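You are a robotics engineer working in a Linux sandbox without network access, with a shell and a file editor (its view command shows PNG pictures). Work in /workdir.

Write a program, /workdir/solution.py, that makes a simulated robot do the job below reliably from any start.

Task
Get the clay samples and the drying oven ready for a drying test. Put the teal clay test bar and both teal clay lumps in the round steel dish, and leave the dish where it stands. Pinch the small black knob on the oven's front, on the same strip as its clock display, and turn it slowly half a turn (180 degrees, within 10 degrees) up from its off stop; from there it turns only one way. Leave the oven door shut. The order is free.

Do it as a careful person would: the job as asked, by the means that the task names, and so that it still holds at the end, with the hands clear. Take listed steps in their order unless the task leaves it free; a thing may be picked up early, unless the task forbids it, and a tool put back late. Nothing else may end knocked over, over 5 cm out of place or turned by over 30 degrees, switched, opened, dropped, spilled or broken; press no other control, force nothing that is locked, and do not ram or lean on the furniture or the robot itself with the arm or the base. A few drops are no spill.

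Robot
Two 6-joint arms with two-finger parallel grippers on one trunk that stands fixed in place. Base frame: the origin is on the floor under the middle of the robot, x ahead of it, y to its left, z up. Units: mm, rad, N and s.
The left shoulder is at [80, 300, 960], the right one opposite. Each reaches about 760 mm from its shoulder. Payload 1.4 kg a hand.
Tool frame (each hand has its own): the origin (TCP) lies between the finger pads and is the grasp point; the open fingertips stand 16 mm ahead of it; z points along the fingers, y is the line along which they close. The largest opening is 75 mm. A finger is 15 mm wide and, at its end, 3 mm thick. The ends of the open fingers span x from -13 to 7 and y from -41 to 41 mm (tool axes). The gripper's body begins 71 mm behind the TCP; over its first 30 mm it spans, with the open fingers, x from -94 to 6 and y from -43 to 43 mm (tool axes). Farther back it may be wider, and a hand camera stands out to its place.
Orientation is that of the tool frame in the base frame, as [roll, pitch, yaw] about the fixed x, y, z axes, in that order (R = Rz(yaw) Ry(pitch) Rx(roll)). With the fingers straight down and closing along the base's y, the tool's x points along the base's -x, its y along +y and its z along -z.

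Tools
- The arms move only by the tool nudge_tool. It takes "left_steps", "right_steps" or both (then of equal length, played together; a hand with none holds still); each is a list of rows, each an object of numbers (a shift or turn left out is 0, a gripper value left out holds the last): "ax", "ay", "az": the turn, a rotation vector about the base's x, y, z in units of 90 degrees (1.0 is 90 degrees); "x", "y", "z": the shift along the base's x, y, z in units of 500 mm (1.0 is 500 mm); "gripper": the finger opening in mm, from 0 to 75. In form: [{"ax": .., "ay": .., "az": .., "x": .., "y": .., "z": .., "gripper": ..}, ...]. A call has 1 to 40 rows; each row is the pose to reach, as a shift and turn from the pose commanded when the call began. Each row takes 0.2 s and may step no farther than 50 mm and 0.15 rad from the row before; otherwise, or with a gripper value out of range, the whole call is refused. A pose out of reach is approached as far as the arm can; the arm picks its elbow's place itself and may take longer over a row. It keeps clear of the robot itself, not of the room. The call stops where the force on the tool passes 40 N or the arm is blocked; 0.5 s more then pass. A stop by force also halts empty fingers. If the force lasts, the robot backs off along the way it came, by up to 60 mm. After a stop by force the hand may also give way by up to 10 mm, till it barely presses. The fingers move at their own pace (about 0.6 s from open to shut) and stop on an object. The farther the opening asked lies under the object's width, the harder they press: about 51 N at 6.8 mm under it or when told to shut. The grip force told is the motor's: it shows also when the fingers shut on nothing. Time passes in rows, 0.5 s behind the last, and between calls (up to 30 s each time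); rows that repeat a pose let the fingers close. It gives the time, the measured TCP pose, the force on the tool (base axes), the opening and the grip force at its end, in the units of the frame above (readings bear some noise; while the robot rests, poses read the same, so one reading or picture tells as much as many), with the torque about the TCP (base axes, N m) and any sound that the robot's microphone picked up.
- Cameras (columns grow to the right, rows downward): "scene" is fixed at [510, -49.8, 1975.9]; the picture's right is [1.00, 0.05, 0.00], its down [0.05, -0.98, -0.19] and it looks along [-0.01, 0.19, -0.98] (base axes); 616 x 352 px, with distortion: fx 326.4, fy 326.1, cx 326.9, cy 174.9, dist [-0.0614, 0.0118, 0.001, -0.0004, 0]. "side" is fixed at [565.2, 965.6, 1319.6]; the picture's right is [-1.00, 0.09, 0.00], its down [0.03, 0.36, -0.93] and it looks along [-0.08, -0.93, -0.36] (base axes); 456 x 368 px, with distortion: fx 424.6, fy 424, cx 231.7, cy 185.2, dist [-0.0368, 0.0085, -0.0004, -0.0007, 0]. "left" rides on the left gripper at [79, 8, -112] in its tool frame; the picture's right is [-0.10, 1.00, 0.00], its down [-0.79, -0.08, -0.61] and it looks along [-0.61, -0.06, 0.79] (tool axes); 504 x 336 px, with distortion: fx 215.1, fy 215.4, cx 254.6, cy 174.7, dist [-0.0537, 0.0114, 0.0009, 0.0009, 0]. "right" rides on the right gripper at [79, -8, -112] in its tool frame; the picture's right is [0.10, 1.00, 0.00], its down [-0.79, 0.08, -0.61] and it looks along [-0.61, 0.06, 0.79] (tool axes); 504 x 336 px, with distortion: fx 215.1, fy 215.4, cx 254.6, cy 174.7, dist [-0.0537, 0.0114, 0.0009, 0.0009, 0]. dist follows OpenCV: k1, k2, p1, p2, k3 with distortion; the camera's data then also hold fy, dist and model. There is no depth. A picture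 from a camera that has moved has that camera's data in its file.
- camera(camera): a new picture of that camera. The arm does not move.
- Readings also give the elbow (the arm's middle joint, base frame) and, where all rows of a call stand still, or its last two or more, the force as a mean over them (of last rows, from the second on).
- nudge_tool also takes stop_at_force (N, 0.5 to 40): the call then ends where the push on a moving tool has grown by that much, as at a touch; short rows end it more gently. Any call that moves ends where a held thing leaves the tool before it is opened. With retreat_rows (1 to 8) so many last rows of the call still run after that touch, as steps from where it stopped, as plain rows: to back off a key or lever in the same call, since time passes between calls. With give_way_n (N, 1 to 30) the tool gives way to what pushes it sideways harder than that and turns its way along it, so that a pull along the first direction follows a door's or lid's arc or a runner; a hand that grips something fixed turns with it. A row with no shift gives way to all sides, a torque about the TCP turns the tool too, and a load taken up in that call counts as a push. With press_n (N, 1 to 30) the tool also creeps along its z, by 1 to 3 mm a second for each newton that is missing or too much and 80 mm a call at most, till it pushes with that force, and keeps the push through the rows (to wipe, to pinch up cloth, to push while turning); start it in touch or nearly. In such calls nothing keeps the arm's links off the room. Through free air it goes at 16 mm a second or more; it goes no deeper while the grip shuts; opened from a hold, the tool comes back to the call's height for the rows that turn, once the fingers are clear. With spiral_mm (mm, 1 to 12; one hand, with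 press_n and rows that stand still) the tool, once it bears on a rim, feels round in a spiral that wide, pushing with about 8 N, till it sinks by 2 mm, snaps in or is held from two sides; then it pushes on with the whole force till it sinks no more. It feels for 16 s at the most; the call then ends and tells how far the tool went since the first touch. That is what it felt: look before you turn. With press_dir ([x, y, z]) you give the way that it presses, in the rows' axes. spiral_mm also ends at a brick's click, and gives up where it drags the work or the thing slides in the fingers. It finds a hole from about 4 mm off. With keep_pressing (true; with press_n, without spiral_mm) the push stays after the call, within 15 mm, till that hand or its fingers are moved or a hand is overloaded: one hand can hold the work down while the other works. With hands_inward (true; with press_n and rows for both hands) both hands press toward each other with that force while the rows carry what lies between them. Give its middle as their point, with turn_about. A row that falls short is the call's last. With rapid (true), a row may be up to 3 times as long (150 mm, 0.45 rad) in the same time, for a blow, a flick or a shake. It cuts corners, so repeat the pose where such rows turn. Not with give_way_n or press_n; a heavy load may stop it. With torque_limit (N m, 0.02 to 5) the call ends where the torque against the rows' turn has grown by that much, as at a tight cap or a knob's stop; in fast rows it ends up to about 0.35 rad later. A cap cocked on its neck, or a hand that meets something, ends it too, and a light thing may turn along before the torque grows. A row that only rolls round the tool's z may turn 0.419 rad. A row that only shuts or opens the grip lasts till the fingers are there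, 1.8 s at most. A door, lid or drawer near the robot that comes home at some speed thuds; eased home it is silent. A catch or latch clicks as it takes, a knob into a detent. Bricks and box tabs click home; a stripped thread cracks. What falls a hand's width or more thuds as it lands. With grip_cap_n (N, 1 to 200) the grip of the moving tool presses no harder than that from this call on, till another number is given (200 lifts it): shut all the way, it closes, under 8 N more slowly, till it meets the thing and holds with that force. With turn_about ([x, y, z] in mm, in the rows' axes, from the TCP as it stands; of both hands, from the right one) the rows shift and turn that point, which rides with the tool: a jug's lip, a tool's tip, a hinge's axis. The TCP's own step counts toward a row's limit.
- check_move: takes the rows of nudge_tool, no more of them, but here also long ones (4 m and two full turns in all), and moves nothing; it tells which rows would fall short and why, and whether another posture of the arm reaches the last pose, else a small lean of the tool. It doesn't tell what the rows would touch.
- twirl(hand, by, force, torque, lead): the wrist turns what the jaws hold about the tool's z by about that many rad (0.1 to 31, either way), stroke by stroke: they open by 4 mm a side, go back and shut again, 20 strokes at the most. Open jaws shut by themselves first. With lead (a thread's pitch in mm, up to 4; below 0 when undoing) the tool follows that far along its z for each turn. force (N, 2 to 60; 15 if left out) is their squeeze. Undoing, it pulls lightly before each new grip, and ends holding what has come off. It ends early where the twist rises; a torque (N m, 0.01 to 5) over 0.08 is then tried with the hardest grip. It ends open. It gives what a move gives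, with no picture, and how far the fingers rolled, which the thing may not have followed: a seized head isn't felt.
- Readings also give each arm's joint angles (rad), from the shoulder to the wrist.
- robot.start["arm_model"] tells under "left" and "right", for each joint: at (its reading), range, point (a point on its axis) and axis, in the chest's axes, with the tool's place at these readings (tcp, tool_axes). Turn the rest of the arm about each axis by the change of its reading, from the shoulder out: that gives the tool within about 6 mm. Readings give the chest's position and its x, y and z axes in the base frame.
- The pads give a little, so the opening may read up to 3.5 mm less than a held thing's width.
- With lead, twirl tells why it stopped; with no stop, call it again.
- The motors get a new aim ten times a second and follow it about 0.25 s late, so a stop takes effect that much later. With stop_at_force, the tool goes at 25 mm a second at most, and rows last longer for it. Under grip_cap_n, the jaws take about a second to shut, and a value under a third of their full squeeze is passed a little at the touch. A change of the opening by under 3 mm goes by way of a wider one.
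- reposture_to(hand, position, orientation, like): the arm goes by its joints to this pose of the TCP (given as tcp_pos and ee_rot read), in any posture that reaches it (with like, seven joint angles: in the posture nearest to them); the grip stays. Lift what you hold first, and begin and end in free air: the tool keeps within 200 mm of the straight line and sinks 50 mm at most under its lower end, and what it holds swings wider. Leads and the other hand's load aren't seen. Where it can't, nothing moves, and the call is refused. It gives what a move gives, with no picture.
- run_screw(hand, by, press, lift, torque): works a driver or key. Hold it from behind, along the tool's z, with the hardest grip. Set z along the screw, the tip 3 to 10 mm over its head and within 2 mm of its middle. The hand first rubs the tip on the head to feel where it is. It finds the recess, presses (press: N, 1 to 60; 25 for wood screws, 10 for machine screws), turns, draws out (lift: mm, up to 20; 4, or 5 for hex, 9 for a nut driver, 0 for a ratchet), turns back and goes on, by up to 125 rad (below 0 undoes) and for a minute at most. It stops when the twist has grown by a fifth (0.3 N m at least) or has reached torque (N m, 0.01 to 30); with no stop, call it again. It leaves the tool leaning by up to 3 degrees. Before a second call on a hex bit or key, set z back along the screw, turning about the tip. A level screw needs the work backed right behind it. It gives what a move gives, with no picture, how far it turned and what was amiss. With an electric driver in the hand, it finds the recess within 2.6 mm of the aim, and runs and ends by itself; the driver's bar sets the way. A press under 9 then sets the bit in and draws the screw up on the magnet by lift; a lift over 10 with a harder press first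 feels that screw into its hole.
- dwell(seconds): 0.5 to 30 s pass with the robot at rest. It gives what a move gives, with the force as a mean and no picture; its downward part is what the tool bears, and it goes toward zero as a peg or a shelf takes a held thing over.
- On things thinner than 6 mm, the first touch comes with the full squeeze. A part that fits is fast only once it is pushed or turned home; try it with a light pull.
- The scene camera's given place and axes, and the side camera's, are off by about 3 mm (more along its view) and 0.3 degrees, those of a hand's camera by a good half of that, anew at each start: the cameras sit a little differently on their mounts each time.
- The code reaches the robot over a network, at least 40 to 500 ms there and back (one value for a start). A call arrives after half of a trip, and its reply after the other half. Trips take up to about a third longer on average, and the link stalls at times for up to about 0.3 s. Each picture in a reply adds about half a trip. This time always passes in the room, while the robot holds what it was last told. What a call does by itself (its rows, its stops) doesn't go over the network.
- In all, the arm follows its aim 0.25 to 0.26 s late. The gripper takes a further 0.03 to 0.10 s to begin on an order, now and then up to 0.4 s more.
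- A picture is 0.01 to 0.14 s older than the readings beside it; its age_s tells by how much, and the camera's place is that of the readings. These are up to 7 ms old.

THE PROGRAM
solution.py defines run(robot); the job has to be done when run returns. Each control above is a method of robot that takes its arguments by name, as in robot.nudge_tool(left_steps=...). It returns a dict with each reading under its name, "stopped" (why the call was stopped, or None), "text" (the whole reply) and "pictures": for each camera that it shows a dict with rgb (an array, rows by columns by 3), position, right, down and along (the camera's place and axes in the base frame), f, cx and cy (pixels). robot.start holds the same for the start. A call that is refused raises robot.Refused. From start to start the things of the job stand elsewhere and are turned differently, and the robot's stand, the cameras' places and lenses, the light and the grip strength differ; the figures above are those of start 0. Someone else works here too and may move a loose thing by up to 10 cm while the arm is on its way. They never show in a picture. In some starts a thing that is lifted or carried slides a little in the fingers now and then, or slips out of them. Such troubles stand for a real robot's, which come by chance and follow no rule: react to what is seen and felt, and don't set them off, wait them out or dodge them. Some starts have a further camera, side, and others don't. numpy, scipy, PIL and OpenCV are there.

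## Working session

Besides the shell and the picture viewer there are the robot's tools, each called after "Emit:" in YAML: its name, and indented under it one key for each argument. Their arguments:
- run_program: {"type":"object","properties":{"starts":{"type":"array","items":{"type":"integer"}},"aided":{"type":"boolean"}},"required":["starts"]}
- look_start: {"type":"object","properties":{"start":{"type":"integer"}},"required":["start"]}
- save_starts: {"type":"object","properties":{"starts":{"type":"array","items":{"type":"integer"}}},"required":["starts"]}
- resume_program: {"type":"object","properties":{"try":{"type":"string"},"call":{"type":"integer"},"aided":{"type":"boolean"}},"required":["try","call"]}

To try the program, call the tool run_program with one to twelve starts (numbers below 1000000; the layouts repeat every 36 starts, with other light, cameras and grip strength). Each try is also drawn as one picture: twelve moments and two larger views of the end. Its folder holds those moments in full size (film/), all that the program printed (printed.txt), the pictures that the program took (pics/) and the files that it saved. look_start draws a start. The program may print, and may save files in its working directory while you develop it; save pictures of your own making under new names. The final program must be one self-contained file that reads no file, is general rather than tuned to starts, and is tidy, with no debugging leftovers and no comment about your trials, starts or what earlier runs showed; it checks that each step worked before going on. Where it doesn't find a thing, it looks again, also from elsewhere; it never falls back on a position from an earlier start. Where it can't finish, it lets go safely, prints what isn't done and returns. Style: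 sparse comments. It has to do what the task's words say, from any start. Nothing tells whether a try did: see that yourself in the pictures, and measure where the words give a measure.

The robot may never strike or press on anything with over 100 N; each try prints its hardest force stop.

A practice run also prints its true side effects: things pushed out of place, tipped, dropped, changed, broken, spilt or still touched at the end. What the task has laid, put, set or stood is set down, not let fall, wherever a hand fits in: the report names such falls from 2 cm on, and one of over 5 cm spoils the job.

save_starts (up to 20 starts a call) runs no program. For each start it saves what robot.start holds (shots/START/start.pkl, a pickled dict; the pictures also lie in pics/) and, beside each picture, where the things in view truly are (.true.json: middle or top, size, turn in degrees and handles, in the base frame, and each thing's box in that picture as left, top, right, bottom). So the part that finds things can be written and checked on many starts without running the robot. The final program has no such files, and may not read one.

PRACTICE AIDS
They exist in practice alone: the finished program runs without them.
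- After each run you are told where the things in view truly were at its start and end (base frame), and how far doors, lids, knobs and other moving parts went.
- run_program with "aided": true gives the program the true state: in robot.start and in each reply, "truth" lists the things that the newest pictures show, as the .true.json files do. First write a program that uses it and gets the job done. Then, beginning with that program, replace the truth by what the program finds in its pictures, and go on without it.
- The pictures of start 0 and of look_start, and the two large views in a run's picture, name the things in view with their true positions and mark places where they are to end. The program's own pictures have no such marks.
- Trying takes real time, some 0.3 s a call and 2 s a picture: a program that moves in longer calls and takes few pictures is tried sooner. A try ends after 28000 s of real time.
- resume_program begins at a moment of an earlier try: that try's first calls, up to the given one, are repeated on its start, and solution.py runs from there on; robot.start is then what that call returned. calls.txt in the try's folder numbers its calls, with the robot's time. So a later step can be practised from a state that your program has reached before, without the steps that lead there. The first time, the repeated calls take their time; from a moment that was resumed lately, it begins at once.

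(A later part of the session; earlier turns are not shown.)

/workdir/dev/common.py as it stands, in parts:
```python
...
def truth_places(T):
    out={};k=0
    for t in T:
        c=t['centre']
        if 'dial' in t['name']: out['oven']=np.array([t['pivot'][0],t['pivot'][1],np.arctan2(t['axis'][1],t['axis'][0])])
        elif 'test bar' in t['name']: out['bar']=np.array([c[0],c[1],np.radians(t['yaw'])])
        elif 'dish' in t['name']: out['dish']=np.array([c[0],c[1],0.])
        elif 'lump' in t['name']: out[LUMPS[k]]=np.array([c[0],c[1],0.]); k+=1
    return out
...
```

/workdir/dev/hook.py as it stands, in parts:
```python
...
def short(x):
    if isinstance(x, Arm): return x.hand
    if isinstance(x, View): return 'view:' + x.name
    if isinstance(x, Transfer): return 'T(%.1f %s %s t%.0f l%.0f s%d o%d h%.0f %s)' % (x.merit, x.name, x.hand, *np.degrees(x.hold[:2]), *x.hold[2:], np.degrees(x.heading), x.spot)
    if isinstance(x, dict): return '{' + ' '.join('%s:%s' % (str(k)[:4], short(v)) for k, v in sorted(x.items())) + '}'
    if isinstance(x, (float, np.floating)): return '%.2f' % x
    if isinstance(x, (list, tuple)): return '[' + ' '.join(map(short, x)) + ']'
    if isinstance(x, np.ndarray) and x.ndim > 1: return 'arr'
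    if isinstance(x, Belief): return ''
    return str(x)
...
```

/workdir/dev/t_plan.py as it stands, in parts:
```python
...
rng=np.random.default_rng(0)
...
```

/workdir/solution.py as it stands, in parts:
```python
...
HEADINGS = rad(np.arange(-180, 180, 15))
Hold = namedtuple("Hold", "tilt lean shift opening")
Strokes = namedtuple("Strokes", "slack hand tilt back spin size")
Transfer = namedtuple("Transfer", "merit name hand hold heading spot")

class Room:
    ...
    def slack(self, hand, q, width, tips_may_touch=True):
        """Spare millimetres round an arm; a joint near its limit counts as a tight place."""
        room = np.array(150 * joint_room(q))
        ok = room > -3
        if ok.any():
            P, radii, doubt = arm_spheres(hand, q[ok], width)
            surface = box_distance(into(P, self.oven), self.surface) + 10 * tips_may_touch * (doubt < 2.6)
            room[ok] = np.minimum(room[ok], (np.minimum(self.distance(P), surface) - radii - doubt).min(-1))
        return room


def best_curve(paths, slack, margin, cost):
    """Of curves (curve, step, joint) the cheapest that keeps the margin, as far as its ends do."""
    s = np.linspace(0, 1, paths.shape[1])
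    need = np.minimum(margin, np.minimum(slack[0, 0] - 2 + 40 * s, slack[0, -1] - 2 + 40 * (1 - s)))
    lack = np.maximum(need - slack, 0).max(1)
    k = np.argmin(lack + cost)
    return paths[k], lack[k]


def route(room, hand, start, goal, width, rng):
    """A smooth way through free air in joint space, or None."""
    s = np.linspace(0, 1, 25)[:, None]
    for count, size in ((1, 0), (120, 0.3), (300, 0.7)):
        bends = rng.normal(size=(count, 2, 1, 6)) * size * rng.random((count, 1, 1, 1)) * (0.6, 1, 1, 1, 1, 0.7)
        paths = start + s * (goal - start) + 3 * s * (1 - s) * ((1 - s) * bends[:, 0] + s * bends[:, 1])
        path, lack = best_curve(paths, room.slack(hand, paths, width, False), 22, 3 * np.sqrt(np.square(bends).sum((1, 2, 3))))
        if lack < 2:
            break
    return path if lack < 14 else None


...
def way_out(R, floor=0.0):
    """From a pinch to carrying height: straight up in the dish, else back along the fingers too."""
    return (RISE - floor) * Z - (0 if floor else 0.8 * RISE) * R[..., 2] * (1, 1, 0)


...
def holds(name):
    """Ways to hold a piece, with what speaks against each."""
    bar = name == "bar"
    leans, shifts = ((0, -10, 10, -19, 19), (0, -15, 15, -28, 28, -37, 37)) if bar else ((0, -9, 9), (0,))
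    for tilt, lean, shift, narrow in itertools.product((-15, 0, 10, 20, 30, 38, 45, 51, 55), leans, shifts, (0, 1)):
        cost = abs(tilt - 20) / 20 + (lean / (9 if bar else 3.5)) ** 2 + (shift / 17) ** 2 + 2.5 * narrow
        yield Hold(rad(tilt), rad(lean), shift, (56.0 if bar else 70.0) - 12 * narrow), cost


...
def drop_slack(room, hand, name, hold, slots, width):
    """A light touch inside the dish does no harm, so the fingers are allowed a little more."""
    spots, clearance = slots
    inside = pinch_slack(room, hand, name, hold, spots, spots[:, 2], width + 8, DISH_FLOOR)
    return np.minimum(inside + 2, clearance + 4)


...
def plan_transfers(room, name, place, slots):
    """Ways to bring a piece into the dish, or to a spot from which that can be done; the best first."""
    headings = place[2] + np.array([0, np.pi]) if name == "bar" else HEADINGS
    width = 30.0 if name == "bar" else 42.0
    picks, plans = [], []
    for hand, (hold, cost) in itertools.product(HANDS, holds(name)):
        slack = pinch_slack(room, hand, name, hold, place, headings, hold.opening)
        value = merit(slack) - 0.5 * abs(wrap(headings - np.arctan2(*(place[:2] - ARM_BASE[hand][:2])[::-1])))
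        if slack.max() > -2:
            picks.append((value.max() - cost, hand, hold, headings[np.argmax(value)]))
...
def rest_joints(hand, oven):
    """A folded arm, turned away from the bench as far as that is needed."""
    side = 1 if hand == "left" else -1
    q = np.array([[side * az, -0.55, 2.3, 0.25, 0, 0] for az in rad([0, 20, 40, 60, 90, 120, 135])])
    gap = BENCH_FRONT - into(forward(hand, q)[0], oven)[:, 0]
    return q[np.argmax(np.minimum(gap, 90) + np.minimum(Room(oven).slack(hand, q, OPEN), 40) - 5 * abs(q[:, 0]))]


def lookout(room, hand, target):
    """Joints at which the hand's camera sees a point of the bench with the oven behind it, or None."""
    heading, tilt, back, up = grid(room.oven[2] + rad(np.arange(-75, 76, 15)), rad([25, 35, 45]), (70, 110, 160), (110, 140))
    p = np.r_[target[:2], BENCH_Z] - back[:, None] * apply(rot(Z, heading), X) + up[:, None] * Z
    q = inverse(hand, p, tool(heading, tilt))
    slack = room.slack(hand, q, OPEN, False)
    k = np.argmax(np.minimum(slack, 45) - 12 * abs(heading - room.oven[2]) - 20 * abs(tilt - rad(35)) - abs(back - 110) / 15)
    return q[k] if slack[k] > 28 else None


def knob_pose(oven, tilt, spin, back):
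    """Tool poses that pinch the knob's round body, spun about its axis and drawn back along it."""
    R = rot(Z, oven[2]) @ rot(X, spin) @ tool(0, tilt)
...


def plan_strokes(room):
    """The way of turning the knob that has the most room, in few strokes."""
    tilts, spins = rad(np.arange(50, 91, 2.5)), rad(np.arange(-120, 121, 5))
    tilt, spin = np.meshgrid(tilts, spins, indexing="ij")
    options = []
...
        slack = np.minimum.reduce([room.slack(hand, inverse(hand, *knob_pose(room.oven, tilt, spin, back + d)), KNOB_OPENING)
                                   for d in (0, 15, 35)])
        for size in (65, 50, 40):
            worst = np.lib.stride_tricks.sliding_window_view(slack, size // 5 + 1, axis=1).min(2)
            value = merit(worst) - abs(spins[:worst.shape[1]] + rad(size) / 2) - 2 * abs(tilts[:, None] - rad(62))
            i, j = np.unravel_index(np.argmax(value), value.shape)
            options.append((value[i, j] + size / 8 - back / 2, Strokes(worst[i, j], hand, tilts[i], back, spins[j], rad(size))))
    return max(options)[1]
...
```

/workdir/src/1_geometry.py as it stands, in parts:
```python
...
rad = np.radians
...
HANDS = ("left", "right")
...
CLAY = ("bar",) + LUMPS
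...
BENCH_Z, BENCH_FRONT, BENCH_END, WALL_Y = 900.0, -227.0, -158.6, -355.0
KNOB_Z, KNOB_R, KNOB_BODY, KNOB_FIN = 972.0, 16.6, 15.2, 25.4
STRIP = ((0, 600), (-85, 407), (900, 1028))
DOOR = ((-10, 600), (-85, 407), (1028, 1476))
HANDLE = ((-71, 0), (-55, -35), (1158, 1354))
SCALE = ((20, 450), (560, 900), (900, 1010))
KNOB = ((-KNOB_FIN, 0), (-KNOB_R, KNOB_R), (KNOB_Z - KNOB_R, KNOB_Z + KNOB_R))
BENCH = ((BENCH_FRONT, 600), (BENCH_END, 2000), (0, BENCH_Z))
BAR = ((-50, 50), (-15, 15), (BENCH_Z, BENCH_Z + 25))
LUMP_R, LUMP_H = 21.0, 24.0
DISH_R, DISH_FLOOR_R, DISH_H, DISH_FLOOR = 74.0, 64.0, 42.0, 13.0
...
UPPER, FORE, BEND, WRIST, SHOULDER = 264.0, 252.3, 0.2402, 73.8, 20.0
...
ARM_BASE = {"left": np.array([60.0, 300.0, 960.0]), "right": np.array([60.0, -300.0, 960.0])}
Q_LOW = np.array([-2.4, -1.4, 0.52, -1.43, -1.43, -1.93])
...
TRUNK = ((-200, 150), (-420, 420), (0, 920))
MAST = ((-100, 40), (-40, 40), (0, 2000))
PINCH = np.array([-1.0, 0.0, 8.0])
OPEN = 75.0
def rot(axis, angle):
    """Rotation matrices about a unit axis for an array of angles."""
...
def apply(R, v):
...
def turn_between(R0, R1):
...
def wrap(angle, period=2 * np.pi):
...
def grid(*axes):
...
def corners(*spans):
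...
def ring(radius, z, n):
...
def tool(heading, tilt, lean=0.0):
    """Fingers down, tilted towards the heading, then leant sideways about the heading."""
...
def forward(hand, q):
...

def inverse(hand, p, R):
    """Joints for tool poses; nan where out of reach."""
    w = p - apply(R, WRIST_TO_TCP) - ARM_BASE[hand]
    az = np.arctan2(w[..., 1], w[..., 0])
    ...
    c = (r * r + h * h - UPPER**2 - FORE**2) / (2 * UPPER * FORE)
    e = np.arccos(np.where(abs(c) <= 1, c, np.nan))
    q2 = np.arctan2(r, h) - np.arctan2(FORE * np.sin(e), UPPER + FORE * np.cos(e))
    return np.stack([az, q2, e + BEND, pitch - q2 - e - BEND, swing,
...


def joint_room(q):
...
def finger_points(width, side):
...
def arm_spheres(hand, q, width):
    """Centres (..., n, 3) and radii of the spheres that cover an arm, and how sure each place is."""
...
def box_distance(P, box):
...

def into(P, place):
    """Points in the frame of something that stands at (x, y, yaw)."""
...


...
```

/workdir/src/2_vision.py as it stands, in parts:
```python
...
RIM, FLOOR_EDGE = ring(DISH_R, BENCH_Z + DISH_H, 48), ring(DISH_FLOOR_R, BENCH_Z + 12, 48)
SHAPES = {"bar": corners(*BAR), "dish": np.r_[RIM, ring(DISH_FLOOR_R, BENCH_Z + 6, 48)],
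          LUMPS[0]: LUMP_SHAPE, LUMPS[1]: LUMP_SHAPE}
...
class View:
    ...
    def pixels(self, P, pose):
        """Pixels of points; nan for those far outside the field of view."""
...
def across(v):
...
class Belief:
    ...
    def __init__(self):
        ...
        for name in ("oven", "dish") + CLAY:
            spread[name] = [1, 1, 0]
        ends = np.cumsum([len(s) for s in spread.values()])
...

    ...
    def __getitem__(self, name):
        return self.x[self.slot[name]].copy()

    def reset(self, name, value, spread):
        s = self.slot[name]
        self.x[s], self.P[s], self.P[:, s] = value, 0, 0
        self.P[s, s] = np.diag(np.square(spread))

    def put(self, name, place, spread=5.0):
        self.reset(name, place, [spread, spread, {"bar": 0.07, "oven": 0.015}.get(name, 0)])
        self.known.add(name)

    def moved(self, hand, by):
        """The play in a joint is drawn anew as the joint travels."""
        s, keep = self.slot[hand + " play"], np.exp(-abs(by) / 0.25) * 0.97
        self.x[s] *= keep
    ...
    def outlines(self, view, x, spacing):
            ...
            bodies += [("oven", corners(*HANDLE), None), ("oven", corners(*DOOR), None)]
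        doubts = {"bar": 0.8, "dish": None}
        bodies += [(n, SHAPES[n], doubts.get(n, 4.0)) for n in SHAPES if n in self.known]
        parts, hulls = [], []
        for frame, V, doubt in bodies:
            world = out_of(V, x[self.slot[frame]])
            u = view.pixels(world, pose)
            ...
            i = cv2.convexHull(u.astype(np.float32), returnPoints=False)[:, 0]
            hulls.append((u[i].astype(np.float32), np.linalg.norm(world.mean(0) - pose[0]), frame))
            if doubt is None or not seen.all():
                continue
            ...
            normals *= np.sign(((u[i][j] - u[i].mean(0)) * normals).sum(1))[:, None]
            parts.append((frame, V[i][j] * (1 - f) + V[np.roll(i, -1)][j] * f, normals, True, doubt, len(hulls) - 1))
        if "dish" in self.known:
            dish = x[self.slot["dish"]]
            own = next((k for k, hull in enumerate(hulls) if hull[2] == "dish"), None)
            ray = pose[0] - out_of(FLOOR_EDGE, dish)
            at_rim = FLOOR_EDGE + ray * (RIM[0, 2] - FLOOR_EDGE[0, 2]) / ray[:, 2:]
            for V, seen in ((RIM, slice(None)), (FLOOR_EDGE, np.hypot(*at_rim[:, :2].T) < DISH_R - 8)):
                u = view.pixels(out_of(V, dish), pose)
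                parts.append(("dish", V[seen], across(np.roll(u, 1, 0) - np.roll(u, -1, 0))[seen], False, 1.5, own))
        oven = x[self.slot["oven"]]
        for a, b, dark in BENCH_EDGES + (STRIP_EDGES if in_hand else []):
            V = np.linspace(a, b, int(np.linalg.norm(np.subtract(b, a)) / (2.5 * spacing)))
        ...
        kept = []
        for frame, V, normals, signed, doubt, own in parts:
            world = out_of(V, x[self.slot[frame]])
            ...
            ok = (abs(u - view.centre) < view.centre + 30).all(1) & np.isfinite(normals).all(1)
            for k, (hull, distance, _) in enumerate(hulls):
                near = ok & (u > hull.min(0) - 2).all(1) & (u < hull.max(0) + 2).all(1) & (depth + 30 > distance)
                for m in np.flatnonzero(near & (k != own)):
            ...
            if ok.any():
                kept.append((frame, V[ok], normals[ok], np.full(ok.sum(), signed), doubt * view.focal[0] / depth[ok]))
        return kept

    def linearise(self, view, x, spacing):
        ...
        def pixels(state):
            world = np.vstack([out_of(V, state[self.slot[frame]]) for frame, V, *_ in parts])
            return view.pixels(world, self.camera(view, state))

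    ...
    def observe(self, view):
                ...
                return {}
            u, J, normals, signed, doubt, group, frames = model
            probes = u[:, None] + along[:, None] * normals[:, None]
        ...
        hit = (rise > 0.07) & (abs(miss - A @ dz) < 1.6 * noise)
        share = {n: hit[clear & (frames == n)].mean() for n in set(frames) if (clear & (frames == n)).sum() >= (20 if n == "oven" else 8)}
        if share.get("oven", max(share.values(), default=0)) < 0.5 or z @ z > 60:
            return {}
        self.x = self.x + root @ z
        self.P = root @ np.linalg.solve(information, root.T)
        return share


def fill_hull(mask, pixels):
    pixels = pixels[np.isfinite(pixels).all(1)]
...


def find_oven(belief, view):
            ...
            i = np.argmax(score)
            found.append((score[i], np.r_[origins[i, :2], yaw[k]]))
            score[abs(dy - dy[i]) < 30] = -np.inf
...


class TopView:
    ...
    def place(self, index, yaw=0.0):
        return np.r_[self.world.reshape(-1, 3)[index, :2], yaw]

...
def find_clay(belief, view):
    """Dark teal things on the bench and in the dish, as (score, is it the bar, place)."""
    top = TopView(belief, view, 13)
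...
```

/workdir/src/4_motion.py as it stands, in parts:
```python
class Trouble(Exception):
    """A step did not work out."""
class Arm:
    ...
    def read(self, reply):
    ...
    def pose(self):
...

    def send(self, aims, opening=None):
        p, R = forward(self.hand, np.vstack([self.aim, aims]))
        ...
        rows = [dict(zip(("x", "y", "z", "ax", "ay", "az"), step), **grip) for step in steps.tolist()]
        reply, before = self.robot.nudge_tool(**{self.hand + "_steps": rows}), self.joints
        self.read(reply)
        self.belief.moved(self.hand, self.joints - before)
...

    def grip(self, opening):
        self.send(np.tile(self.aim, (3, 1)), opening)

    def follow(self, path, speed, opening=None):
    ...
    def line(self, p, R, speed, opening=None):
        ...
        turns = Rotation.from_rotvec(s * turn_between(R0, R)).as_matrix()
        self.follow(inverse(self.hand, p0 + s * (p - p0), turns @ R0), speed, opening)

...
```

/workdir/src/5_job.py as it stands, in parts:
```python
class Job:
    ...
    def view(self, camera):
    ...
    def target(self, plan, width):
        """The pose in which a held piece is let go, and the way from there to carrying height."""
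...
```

```bash
cd /workdir && cp -r src dev/src_v1 && python3 - <<'E'
def sub(s,a,b,n=1):
    assert s.count(a)>=1,a
    return s.replace(a,b)
# ---------------- geometry
s=open('src/1_geometry.py').read()
s=sub(s,'''def inverse(hand, p, R):
    """Joints for tool poses; nan where out of reach."""''','''def inverse(hand, p, R, nearest=False):
    """Joints for tool poses; where out of reach, nan or the stretched arm that comes nearest."""''')
s=sub(s,'''    e = np.arccos(np.where(abs(c) <= 1, c, np.nan))
''','''    e = np.arccos(np.clip(c, -1, np.cos(Q_LOW[2] - BEND)) if nearest else np.where(abs(c) <= 1, c, np.nan))
''')
s=s[:s.index('def into(P, place):')]+'''def frame(place):
    """Axes and origin for a place: x, y, yaw, rise above the bench, and pitch."""
    R, pivot = rot(Z, place[2]) @ rot(Y, place[4]), (BENCH_Z + 12) * Z
    return R, (place[0], place[1], place[3]) + pivot - R @ pivot


def into(P, place):
    R, origin = frame(place)
    return (P - origin) @ R


def out_of(P, place):
    R, origin = frame(place)
    return np.asarray(P, float) @ R.T + origin


def thing_distance(P, name, place):
    """Distance of points to the dish's wall or to a piece of clay."""
    if name == "bar":
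        return box_distance(into(P, place), BAR)
    r, h = np.hypot(P[..., 0] - place[0], P[..., 1] - place[1]), P[..., 2] - BENCH_Z - place[3]
    if name == "dish":
        foot, slope = DISH_FLOOR_R - 1, DISH_R - DISH_FLOOR_R
        f = np.clip(((r - foot) * slope + h * DISH_H) / (slope**2 + DISH_H**2), 0, 1)
        return np.hypot(r - foot - f * slope, h - f * DISH_H) - 1.5
    return np.hypot(np.maximum(r - LUMP_R + LUMP_H / 2, 0), h - LUMP_H / 2) - LUMP_H / 2


def spine(name, place, dish):
    """Points along a piece, and how far each is from the dish's middle."""
    along = np.linspace(-46, 46, 24) if name == "bar" else np.zeros(1)
    return along, np.linalg.norm(out_of(np.outer(along, X) + BENCH_Z * Z, place)[:, :2] - dish[:2], axis=1)


def lies_in(name, place, dish):
    return spine(name, place, dish)[1].max() < (DISH_R - 4 if name == "bar" else DISH_FLOOR_R)


def resting(name, place, dish):
    """Completes a place seen from above by the rise and pitch that the dish's floor and rim give it."""
    along, r = spine(name, place, dish)
    if r.min() > DISH_FLOOR_R:
        return place
    ground = np.select([r < DISH_R - 4, r < DISH_R + 3], [DISH_FLOOR, DISH_H], 0)
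    pitch = np.linspace(-0.7, 0.7, 29)
    rise = (ground + np.outer(np.tan(pitch), along)).max(1)
    k = np.argmin(rise + abs(pitch))
    return np.r_[place[:3], rise[k], pitch[k]]
'''
open('src/1_geometry.py','w').write(s)

# ---------------- vision
s=open('src/2_vision.py').read()
s=sub(s,'''SHAPES = {"bar": corners(*BAR),''','''SHAPES = {"bar": corners(np.linspace(*BAR[0], 5), *BAR[1:]),''')
s=sub(s,"spread[name] = [1, 1, 0]","spread[name] = [1, 1, 0, 1, 0]")
s=sub(s,'''    def reset(self, name, value, spread):
        s = self.slot[name]
        self.x[s], self.P[s], self.P[:, s] = value, 0, 0
        self.P[s, s] = np.diag(np.square(spread))

    def put(self, name, place, spread=5.0):
        self.reset(name, place, [spread, spread, {"bar": 0.07, "oven": 0.015}.get(name, 0)])
        self.known.add(name)
''','''    def put(self, name, place, spread=5.0):
        s, leaning = self.slot[name], place[4] != 0
        turn = {"bar": 0.07, "oven": 0.015}.get(name, 0)
        self.x[s], self.P[s], self.P[:, s] = place, 0, 0
        self.P[s, s] = np.diag(np.square([spread, spread, turn, 4 * leaning, 0.08 * leaning]))
        self.known.add(name)
''')
s=sub(s,'''        self.x = self.x + root @ z
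''','''        step = root @ z
        self.x = self.x + np.where(np.diag(self.P) > 0, step, 0)
''')
s=sub(s,'''            hulls.append((u[i].astype(np.float32), np.linalg.norm(world.mean(0) - pose[0]), frame))
''','''            hulls.append((u[i].astype(np.float32), np.linalg.norm(world.mean(0) - pose[0])))
''')
s=sub(s,'''        doubts = {"bar": 0.8, "dish": None}
        bodies += [(n, SHAPES[n], doubts.get(n, 4.0)) for n in SHAPES if n in self.known]
''','''        bodies += [(n, SHAPES[n], 0.8 if n == "bar" else 4.0) for n in CLAY if n in self.known]
''')
s=sub(s,'''        if "dish" in self.known:
            dish = x[self.slot["dish"]]
            own = next((k for k, hull in enumerate(hulls) if hull[2] == "dish"), None)
            ray = pose[0] - out_of(FLOOR_EDGE, dish)
            at_rim = FLOOR_EDGE + ray * (RIM[0, 2] - FLOOR_EDGE[0, 2]) / ray[:, 2:]
            for V, seen in ((RIM, slice(None)), (FLOOR_EDGE, np.hypot(*at_rim[:, :2].T) < DISH_R - 8)):
                u = view.pixels(out_of(V, dish), pose)
                parts.append(("dish", V[seen], across(np.roll(u, 1, 0) - np.roll(u, -1, 0))[seen], False, 1.5, own))
        oven = x[self.slot["oven"]]
''','''        dish, oven = x[self.slot["dish"]], x[self.slot["oven"]]
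        for V in (RIM, FLOOR_EDGE) if "dish" in self.known else ():
            u = view.pixels(out_of(V, dish), pose)
            parts.append(("dish", V, across(np.roll(u, 1, 0) - np.roll(u, -1, 0)), False, 1.5, None))
''')
s=sub(s,'''            for k, (hull, distance, _) in enumerate(hulls):
''','''            if "dish" in self.known and V is not RIM:
                ok &= ~behind_wall(world - dish[:3] * (1, 1, 0), pose[0] - dish[:3] * (1, 1, 0))
            for k, (hull, distance) in enumerate(hulls):
''')
s=sub(s,'''def fill_hull(mask, pixels):''','''def behind_wall(P, eye):
    """Whether the dish's wall hides points from an eye; both are given from the dish's middle."""
    h = np.linspace(P[:, 2], BENCH_Z + DISH_H + 2, 12)
    ray = P + (eye - P) * ((h - P[:, 2]) / np.maximum(eye[2] - P[:, 2], 1))[..., None]
    gap = np.hypot(ray[..., 0], ray[..., 1]) - np.interp(h - BENCH_Z, (10, DISH_H), (DISH_FLOOR_R + 1, DISH_R))
    return (P[:, 2] < BENCH_Z + DISH_H) & np.where(gap[0] < 0, gap[-1] > -7, gap.min(0) < 2)


def fill_hull(mask, pixels):''')
s=sub(s,"np.r_[origins[i, :2], yaw[k]]","np.r_[origins[i, :2], yaw[k], 0, 0]")
s=sub(s,"return np.r_[self.world.reshape(-1, 3)[index, :2], yaw]","return np.r_[self.world.reshape(-1, 3)[index, :2], yaw, 0, 0]")
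s=sub(s,'as (score, is it the bar, place)','as (is it the bar, place)')
s=s.replace('for frame, V, doubt in bodies','for name, V, doubt in bodies').replace('x[self.slot[frame]]','x[self.slot[name]]').replace('parts.append((frame,','parts.append((name,').replace('for frame, V, normals','for name, V, normals').replace('kept.append((frame,','kept.append((name,').replace('state[self.slot[frame]]) for frame, V','state[self.slot[name]]) for name, V')
s=s.replace('group, frames = model','group, names = model').replace('(frames == n)','(names == n)').replace('set(frames)','set(names)')
open('src/2_vision.py','w').write(s)
E
cat > src/3_planning.py <<'E'
FURNITURE = (STRIP, DOOR, HANDLE, SCALE, KNOB)
RISE, REACH, KNOB_OPENING = 57.0, 660.0, 52.0
HEADINGS = rad(np.arange(-180, 180, 15))
Hold = namedtuple("Hold", "tilt lean shift opening")
Transfer = namedtuple("Transfer", "merit name hand hold heading spot")
Rake = namedtuple("Rake", "merit name hand p R pull")
Strokes = namedtuple("Strokes", "merit hand tilt back spin size")


class Room:
    """Clearances to the fixtures and to loose things, which may be brushed by some millimetres."""

    def __init__(self, oven, things=(), brush=0.0, furniture=FURNITURE, surface=BENCH):
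        self.oven, self.things, self.brush, self.surface = oven, dict(things), brush, surface
        self.furniture = [box for box in furniture + (BENCH,) if box != surface]

    def without(self, name):
        return Room(self.oven, [thing for thing in self.things.items() if thing[0] != name], self.brush)

    def distance(self, P):
        local = into(P, self.oven)
        near = [box_distance(local, box) for box in self.furniture] + [local[..., 1] - WALL_Y]
        near += [box_distance(P, box) for box in (TRUNK, MAST)]
        return np.minimum.reduce(near + [thing_distance(P, *thing) + self.brush for thing in self.things.items()])

    def inland(self, P):
        """How far points are from the bench's open edges."""
        local = into(P, self.oven)
        return np.minimum(local[..., 0] - BENCH_FRONT, local[..., 1] - BENCH_END)

    def slack(self, hand, q, width, tips_may_touch=True):
        """Spare millimetres round an arm; a joint near its limit counts as a tight place."""
        room = np.array(150 * joint_room(q))
        ok = room > -3
        if ok.any():
            P, radii, doubt = arm_spheres(hand, q[ok], width)
            surface = box_distance(into(P, self.oven), self.surface) + 10 * tips_may_touch * (doubt < 2.6)
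            room[ok] = np.minimum(room[ok], (np.minimum(self.distance(P), surface) - radii - doubt).min(-1))
        return np.where(ok, room, -150.0)


def best_curve(paths, slack, margin, cost):
    """Of curves (curve, step, joint) the cheapest that keeps the margin, as far as its ends do."""
    s = np.linspace(0, 1, paths.shape[1])
    first, last = np.maximum(slack[0, [0, -1]], -15) - 2
    slack[:, 0] = 99
    lack = np.maximum(np.minimum(margin, np.minimum(first + 40 * s, last + 40 * (1 - s))) - slack, 0).max(1)
    k = np.argmin(lack + cost)
    return paths[k], lack[k]


def route(room, hand, start, goal, width, rng):
    """A smooth way through free air in joint space, or None."""
    s = np.linspace(0, 1, 25)[:, None]
    for count, size in ((1, 0), (120, 0.3), (300, 0.7)):
        bends = rng.normal(size=(count, 2, 1, 6)) * size * rng.random((count, 1, 1, 1)) * (0.6, 1, 1, 1, 1, 0.7)
        paths = start + s * (goal - start) + 3 * s * (1 - s) * ((1 - s) * bends[:, 0] + s * bends[:, 1])
        cost = 3 * np.sqrt(np.square(bends).sum((1, 2, 3)))
        path, lack = best_curve(paths, room.slack(hand, paths, width, False), 22, cost)
        if lack < 2:
            break
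    return path if lack < 14 else None


def carry_route(room, hand, start, goal, width, load, rng):
    """A low, level way for a hand with a load, well within the bench's edges, or None."""
    (p0, R0), (p1, R1) = start, goal
    turn = turn_between(R0, R1)
    s = np.linspace(0, 1, 25)
    bump = 4 * s * (1 - s)
    for count, size in ((1, 0), (300, 1)):
        bends = rng.normal(size=(count, 5)) * size * rng.random((count, 1))
        round_about = (rng.random((count, 1)) < 0.3 * size) * -np.copysign(2 * np.pi, turn[2])
        p = p0 + s[:, None] * (p1 - p0) + bump[:, None] * np.c_[70 * bends[:, :2], 10 * abs(bends[:, 2])][:, None]
        R = rot(Z, s * round_about + bump * 0.5 * bends[:, 3:4]) @ Rotation.from_rotvec(s[:, None] * turn).as_matrix()
        R = R @ R0 @ rot(Y, bump * 0.15 * bends[:, 4:])
        paths = inverse(hand, p, R)
        carried = room.distance(p[..., None, :] + load @ np.swapaxes(R, -1, -2)).min(-1)
        slack = np.minimum.reduce([room.slack(hand, paths, width), carried, 0.3 * room.inland(p)])
        path, lack = best_curve(paths, slack, 10, np.linalg.norm(bends, axis=1))
        if lack < 2:
            break
    return path if lack < 8 and np.isfinite(path).all() else None


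def grip_width(name):
    return 30.0 if name == "bar" else 42.0


def pinch_pose(name, hold, place, heading):
    """Tool poses that pinch a piece at a place, with the fingertips just off what it lies on."""
    tips = np.r_[finger_points(hold.opening, 1), finger_points(hold.opening, -1)] - PINCH
    height = max(14.0 * (name == "bar"), 2 - (tips @ tool(0, hold.tilt, hold.lean)[2]).min())
    x, y, yaw, rise, pitch = np.moveaxis(np.asarray(place, float), -1, 0)
    z = BENCH_Z + rise + height - hold.shift * np.cos(heading - yaw) * np.tan(pitch)
    centre = np.stack(np.broadcast_arrays(x, y, z), -1) + hold.shift * apply(rot(Z, heading), X)
    R = tool(heading, hold.tilt, hold.lean)
    return centre - R @ PINCH, R


def way_out(R, rise=0.0):
    """From a pinch to carrying height: straight up in the dish, else back along the fingers too."""
    return (RISE - min(rise, DISH_FLOOR)) * Z - (0 if rise else 0.8 * RISE) * R[..., 2] * (1, 1, 0)


def pinch_slack(room, hand, name, hold, place, heading, width):
    p, R = pinch_pose(name, hold, place, heading)
    way = way_out(R, place[..., 3].max())
    slack = 150 * joint_room(inverse(hand, p + way, R))
    for part in (0, 0.4, 1):
        ok = slack > -14
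        slack[ok] = np.minimum(slack[ok], room.slack(hand, inverse(hand, (p + part * way)[ok], R[ok]), width))
    return slack


def holds(name):
    """Ways to hold a piece, with what speaks against each."""
    bar = name == "bar"
    leans, shifts = ((0, -10, 10, -19, 19), (0, -15, 15, -28, 28, -37, 37)) if bar else ((0, -9, 9), (-2,))
    for tilt, lean, shift, narrow in itertools.product((-15, 0, 10, 20, 30, 38, 45, 51, 55), leans, shifts, (0, 1)):
        cost = abs(tilt - 20) / 20 + (lean / (9 if bar else 3.5)) ** 2 + (shift / 17) ** 2 + 2.5 * narrow
        yield Hold(rad(tilt), rad(lean), shift, (56.0 if bar else 70.0) - 12 * narrow), cost


def merit(slack):
    return np.minimum(slack, 7) + 0.15 * np.minimum(slack, 20)


def places(xy, yaw, rise=0.0):
    return np.c_[xy, yaw, np.full(len(xy), rise), np.zeros(len(xy))]


def dish_slots(name, dish, contents, waiting):
    """Places in the dish, with their clearance, that leave room for the waiting pieces."""
    x, y = grid(*[np.arange(-44, 45, 4.0)] * 2)
    level = BENCH_Z + DISH_FLOOR + 12
    spots = np.c_[x, y, np.full_like(x, level)][np.hypot(x, y) < 46] + (dish[0], dish[1], 0)
    yaw, along, aside = grid(HEADINGS[:12], (-7, 0, 7), (-21, -14, -7, 0, 7, 14, 21))
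    bars = places(dish[:2] + apply(rot(Z, yaw), np.c_[along, aside, 0 * yaw])[:, :2], yaw, DISH_FLOOR)
    bar_room = DISH_FLOOR_R + 1 - np.hypot(50 + abs(along), 15 + abs(aside))
    reach = np.min([np.linalg.norm(spots[:, :2] - ARM_BASE[hand][:2], axis=1) for hand in HANDS], 0)
    lump_room = np.minimum(DISH_FLOOR_R + 2 - LUMP_R - np.linalg.norm(spots[:, :2] - dish[:2], axis=1), REACH - reach)
    for other, place in contents.items():
        lump_room = np.minimum(lump_room, thing_distance(spots, other, place) - LUMP_R)
        bar_room = np.minimum(bar_room, [thing_distance(np.r_[place[:2], level], "bar", bar) - LUMP_R for bar in bars])
    apart = np.linalg.norm(spots[:, None] - spots, axis=2) - 2 * LUMP_R
    beside = np.array([thing_distance(spots, "bar", bar) - LUMP_R for bar in bars])

    def with_another(room):
        return np.minimum(room, np.minimum(apart, room).max(1))

    if name == "bar":
        for k, room in enumerate(np.minimum(beside, lump_room) if waiting else ()):
            bar_room[k] = min(bar_room[k], (with_another(room) if len(waiting) > 1 else room).max())
        keep = np.argsort(-bar_room)[:100]
        return np.r_[bars[keep], bars[keep] + (0, 0, np.pi, 0, 0)], np.tile(bar_room[keep], 2)
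    if "bar" in waiting:
        lump_room = np.minimum(lump_room, np.minimum(beside, bar_room[:, None]).max(0))
    if set(waiting) - {"bar"}:
        lump_room = with_another(lump_room)
    k, heading = grid(np.argsort(-lump_room)[:40], HEADINGS)
    return places(spots[k, :2], heading, DISH_FLOOR), lump_room[k]


def drop_slack(room, hand, name, hold, slots, width):
    """A light touch inside the dish does no harm, so the fingers are allowed a little more."""
    spots, clearance = slots
    inside = pinch_slack(room, hand, name, hold, spots, spots[:, 2], width + 8)
    return np.minimum(inside + 2, clearance + 4 + room.brush)


def relay_spots(room, name):
    """Free places in the middle of the bench."""
    x, y, heading = grid((-172, -145, -115, -85), np.arange(-60, 620, 40.0), HEADINGS)
    spots = places(out_of(np.c_[x, y, 0 * x], room.oven)[:, :2], heading)
    shape = corners((-50, 0, 50), (-15, 15), [0]) if name == "bar" else ring(LUMP_R, 0, 8)
    P = np.c_[spots[:, :2], np.full(len(x), BENCH_Z + 15)][:, None] + shape @ np.swapaxes(rot(Z, heading), 1, 2)
    outside = np.linalg.norm(spots[:, :2] - room.things["dish"][:2], axis=1) > DISH_R
    return spots[outside & (room.distance(P).min(1) > 28) & (room.inland(P).min(1) > 22)]


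def plan_transfers(room, name, place, slots):
    """Ways to bring a piece into the dish, or to a spot from which that can be done; the best first."""
    headings = place[2] + np.array([0, np.pi]) if name == "bar" else HEADINGS
    width = grip_width(name)
    picks, plans = [], []
    for hand, (hold, cost) in itertools.product(HANDS, holds(name)):
        slack = pinch_slack(room, hand, name, hold, place, headings, hold.opening)
        value = merit(slack) - 0.5 * abs(wrap(headings - np.arctan2(*(place[:2] - ARM_BASE[hand][:2])[::-1])))
        if slack.max() > -2:
            picks.append((value.max() - cost, hand, hold, headings[np.argmax(value)]))
    picks.sort(key=lambda pick: -pick[0])
    for hand in HANDS:
        for value, _, hold, heading in [pick for pick in picks if pick[1] == hand][:25]:
            slack = drop_slack(room, hand, name, hold, slots, width).max()
            if slack > -10:
                plans.append(Transfer(value + merit(slack), name, hand, hold, heading, None))
    spots = relay_spots(room, name)
    if picks and len(spots) and max([plan.merit for plan in plans], default=-99) < picks[0][0] + 4:
        onward = np.full(len(spots), -99.0)
        for hand, (hold, cost) in itertools.product(HANDS, holds(name)):
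            if cost < 1.6 and abs(hold.shift) < 5 and not hold.lean:
                drop = drop_slack(room, hand, name, hold, slots, width).max()
                if drop > -10:
                    pick = pinch_slack(room, hand, name, hold, spots, spots[:, 2], hold.opening)
                    onward = np.maximum(onward, merit(pick - 4) + merit(drop) - cost)
        same = np.linalg.norm(spots[:, None, :2] - spots[:, :2], axis=2) < 1
        if name == "bar":
            same &= abs(wrap(spots[:, None, 2] - spots[:, 2], np.pi)) < 0.01
        onward = np.where(same, onward, -99).max(1)
        onward -= 0.03 * np.maximum(90 - room.inland(np.c_[spots[:, :2], spots[:, 3]]), 0)
        for value, hand, hold, heading in picks[:6]:
            put = pinch_slack(room, hand, name, hold, spots, spots[:, 2], width + 14)
            total = merit(put) + onward - 0.3 * abs(wrap(spots[:, 2] - heading))
            k = np.argmax(np.where(put > 0, total, -999))
            if put[k] > 0 and onward[k] > -15:
                plans.append(Transfer(value + total[k] - 25, name, hand, hold, heading, spots[k]))
    return sorted(plans, key=lambda plan: -plan.merit)


def plan_rake(room, name, place):
    """For a piece that no hand can pinch: shut fingertips reach over it and draw it onto the open bench."""
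    half = np.array([50.0, 15.0] if name == "bar" else [14.0, 14.0])
    options = []
    for hand, along, way, over in itertools.product(HANDS, (-35, 0, 35) if name == "bar" else (0,), HEADINGS[::2], (5, -6)):
        back = rot(Z, way) @ X
        start = out_of((along, 0, BENCH_Z + (25 if name == "bar" else 19)), place)
        local = -back @ frame(place)[0]
        edge = ((half * np.sign(local[:2] + 1e-9) - (along, 0)) / (local[:2] + 1e-9)).min()
        tip = start - (edge + over) * back - 3 * (over > 0) * Z
        pull = 65 * back
        swept = out_of(SHAPES[name], place) + np.linspace(0.4, 1, 3)[:, None, None] * pull
        gain = np.linalg.norm(start - ARM_BASE[hand]) - np.linalg.norm(start + pull - ARM_BASE[hand])
        free = min(room.distance(swept).min(), room.inland(swept).min() - 25)
        if free < 0 or edge > 30:
            continue
        heading, tilt, roll = grid(way + np.pi + rad([-40, -20, 0, 20, 40]), rad(np.arange(25, 71, 5)), rad(np.arange(-90, 91, 30)))
        R = tool(heading, tilt) @ rot(Z, roll)
        tips = apply(R[:, None], finger_points(0, 1)[:2])
        p = tip - tips[np.arange(len(R)), tips[..., 2].argmin(1)]
        slack = np.minimum.reduce([room.slack(hand, inverse(hand, p + d, R), 0) for d in (0, pull, 30 * Z + 0.3 * pull)])
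        value = merit(slack) - 3 * tilt - 2 * abs(heading - way - np.pi) + over / 4 + gain / 15 + min(free, 30) / 6
        k = np.argmax(value)
        if slack[k] > -2:
            options.append(Rake(value[k], name, hand, p[k], R[k], pull))
    return max(options, key=lambda option: option.merit, default=None)


def rest_joints(hand, oven):
    """A folded arm, turned away from the bench as far as that is needed."""
    side = 1 if hand == "left" else -1
    q = np.array([[side * az, -0.55, 2.3, 0.25, 0, 0] for az in rad([0, 20, 40, 60, 90, 120, 135])])
    gap = BENCH_FRONT - into(forward(hand, q)[0], oven)[:, 0]
    return q[np.argmax(np.minimum(gap, 90) + np.minimum(Room(oven).slack(hand, q, OPEN), 40) - 5 * abs(q[:, 0]))]


def lookout(room, hand, target):
    """Joints at which the hand's camera sees a point of the bench with the oven behind it, or None."""
    turn, tilt, back, up = grid(rad(np.arange(-75, 76, 15)), rad([25, 35, 45]), (70, 110, 160), (110, 140))
    heading = room.oven[2] + turn
    p = np.r_[target[:2], BENCH_Z] - back[:, None] * apply(rot(Z, heading), X) + up[:, None] * Z
    q = inverse(hand, p, tool(heading, tilt))
    slack = room.slack(hand, q, OPEN, False)
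    k = np.argmax(np.minimum(slack, 45) - 12 * abs(turn) - 20 * abs(tilt - rad(35)) - abs(back - 110) / 15)
    return q[k] if slack[k] > 28 else None


def knob_pose(oven, tilt, spin, back):
    """Tool poses that pinch the knob's round body, spun about its axis and drawn back along it."""
    R = rot(Z, oven[2]) @ rot(X, spin) @ tool(0, tilt)
    return out_of((-11 - back, 0, KNOB_Z), oven) - R @ (0, 0, 12), R


def plan_strokes(oven, things):
    """The way of turning the knob that has the most room, in few strokes."""
    room = Room(oven, things, 0, FURNITURE[:-1], STRIP)
    tilts, spins = rad(np.arange(50, 91, 2.5)), rad(np.arange(-120, 121, 5))
    tilt, spin = np.meshgrid(tilts, spins, indexing="ij")
    options = []
    for hand, back in itertools.product(HANDS, (0, 2)):
        ways = [inverse(hand, *knob_pose(oven, tilt, spin, back + d)) for d in (0, 15, 35)]
        slack = room.slack(hand, np.array(ways), KNOB_OPENING).min(0)
        for size in (65, 50, 40):
            worst = np.lib.stride_tricks.sliding_window_view(slack, size // 5 + 1, axis=1).min(2)
            value = merit(worst) - abs(spins[:worst.shape[1]] + rad(size) / 2) - 2 * abs(tilts[:, None] - rad(62))
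            i, j = np.unravel_index(np.argmax(value), value.shape)
            options.append(Strokes(value[i, j] + size / 8 - back / 2, hand, tilts[i], back, spins[j], rad(size)))
    return max(options)
E
python3 - <<'E'
s=open('/workdir/src/4_motion.py').read()
def sub(s,a,b):
    assert s.count(a)==1,a
    return s.replace(a,b)
s=sub(s,'def send(self, aims, opening=None):','def send(self, aims, opening=None, **options):')
s=sub(s,'''        reply, before = self.robot.nudge_tool(**{self.hand + "_steps": rows}), self.joints
''','''        try:
            reply, before = self.robot.nudge_tool(**{self.hand + "_steps": rows}, **options), self.joints
        except self.robot.Refused as refusal:
            raise Trouble(f"a move of the {self.hand} arm was refused ({refusal})") from refusal
''')
s=sub(s,'''    def grip(self, opening):
        self.send(np.tile(self.aim, (3, 1)), opening)
''','''    def grip(self, opening, force=200):
        self.send(np.tile(self.aim, (4, 1)), opening, grip_cap_n=force)
''')
s=sub(s,"turns @ R0), speed, opening)","turns @ R0, nearest=True), speed, opening)")
open('/workdir/src/4_motion.py','w').write(s)
s=open('/workdir/dev/common.py').read()
s=s.replace("np.arctan2(t['axis'][1],t['axis'][0])])","np.arctan2(t['axis'][1],t['axis'][0]),0,0])").replace("np.radians(t['yaw'])])","np.radians(t['yaw']),0,0])").replace("c[1],0.])","c[1],0.,0,0])")
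open('/workdir/dev/common.py','w').write(s)
E
cat dev/t_plan.py
```

```text
from common import *
import time
rng=np.random.default_rng(0)
for s in (list(map(int,sys.argv[1:])) or range(36)):
    d,T=shot(s); W=truth_places(T); oven=W['oven']; dish=W['dish']; t=time.time()
    loose={n:W[n] for n in CLAY}; contents=[]; out=[]
    for it in range(8):
        if not loose: break
        room=Room(oven,[('dish',dish,0)]+[(n,p,0) for n,p in loose.items()]+[(n,p,DISH_FLOOR) for n,p in contents])
        best=None
        for n in loose:
            slots=dish_slots(n,dish,contents,[m for m in loose if m!=n]); r=room.without(n)
            for pl in plan_transfers(r,n,loose[n],slots)[:5]:
                w=30 if n=='bar' else 42
                if pl.spot is None:
                    ds=drop_slack(r,pl.hand,n,pl.hold,slots,w); k=np.argmax(merit(ds)-.3*abs(wrap(slots[0][:,2]-pl.heading))); spot=slots[0][k]; sl=ds[k]
                else: spot=pl.spot; sl=99
                a=pinch_pose(n,pl.hold,loose[n],pl.heading); b=pinch_pose(n,pl.hold,spot,spot[2])
                if carry_route(r,pl.hand,(a[0]+way_out(a[1]),a[1]),(b[0]+(RISE*Z if pl.spot is None else way_out(b[1])),b[1]),w,load_points(n,pl.hold),rng) is None: out.append('nocarry'); continue
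                if route(room,pl.hand,rest_joints(pl.hand,oven),inverse(pl.hand,a[0]+way_out(a[1]),a[1]),pl.hold.opening,rng) is None: out.append('noroute'); continue
                best=pl; break
            if best: break
        if not best: out.append('STUCK '+str(list(loose))); break
        ps=pinch_slack(r,pl.hand,n,pl.hold,loose[n],np.array([pl.heading]),pl.hold.opening)[0]
        out.append('%s%s %s t%d l%d s%d o%d [%.0f %.0f]'%(n[0],'' if pl.spot is None else '>',pl.hand[0],*np.degrees(pl.hold[:2]).round(),*pl.hold[2:],ps,sl))
        if pl.spot is None: contents.append((n,spot)); del loose[n]
        else: loose[n]=spot
    kr=Room(oven,[('dish',dish,0)],FURNITURE[:-1],STRIP); k=plan_strokes(kr)
    print(s,' | '.join(out),'|| K %.0f %s t%.0f b%d s%.0f+%.0f'%(k.slack,k.hand[0],np.degrees(k.tilt),k.back,np.degrees(k.spin),np.degrees(k.size)),'%.0fs'%(time.time()-t),flush=True)
```

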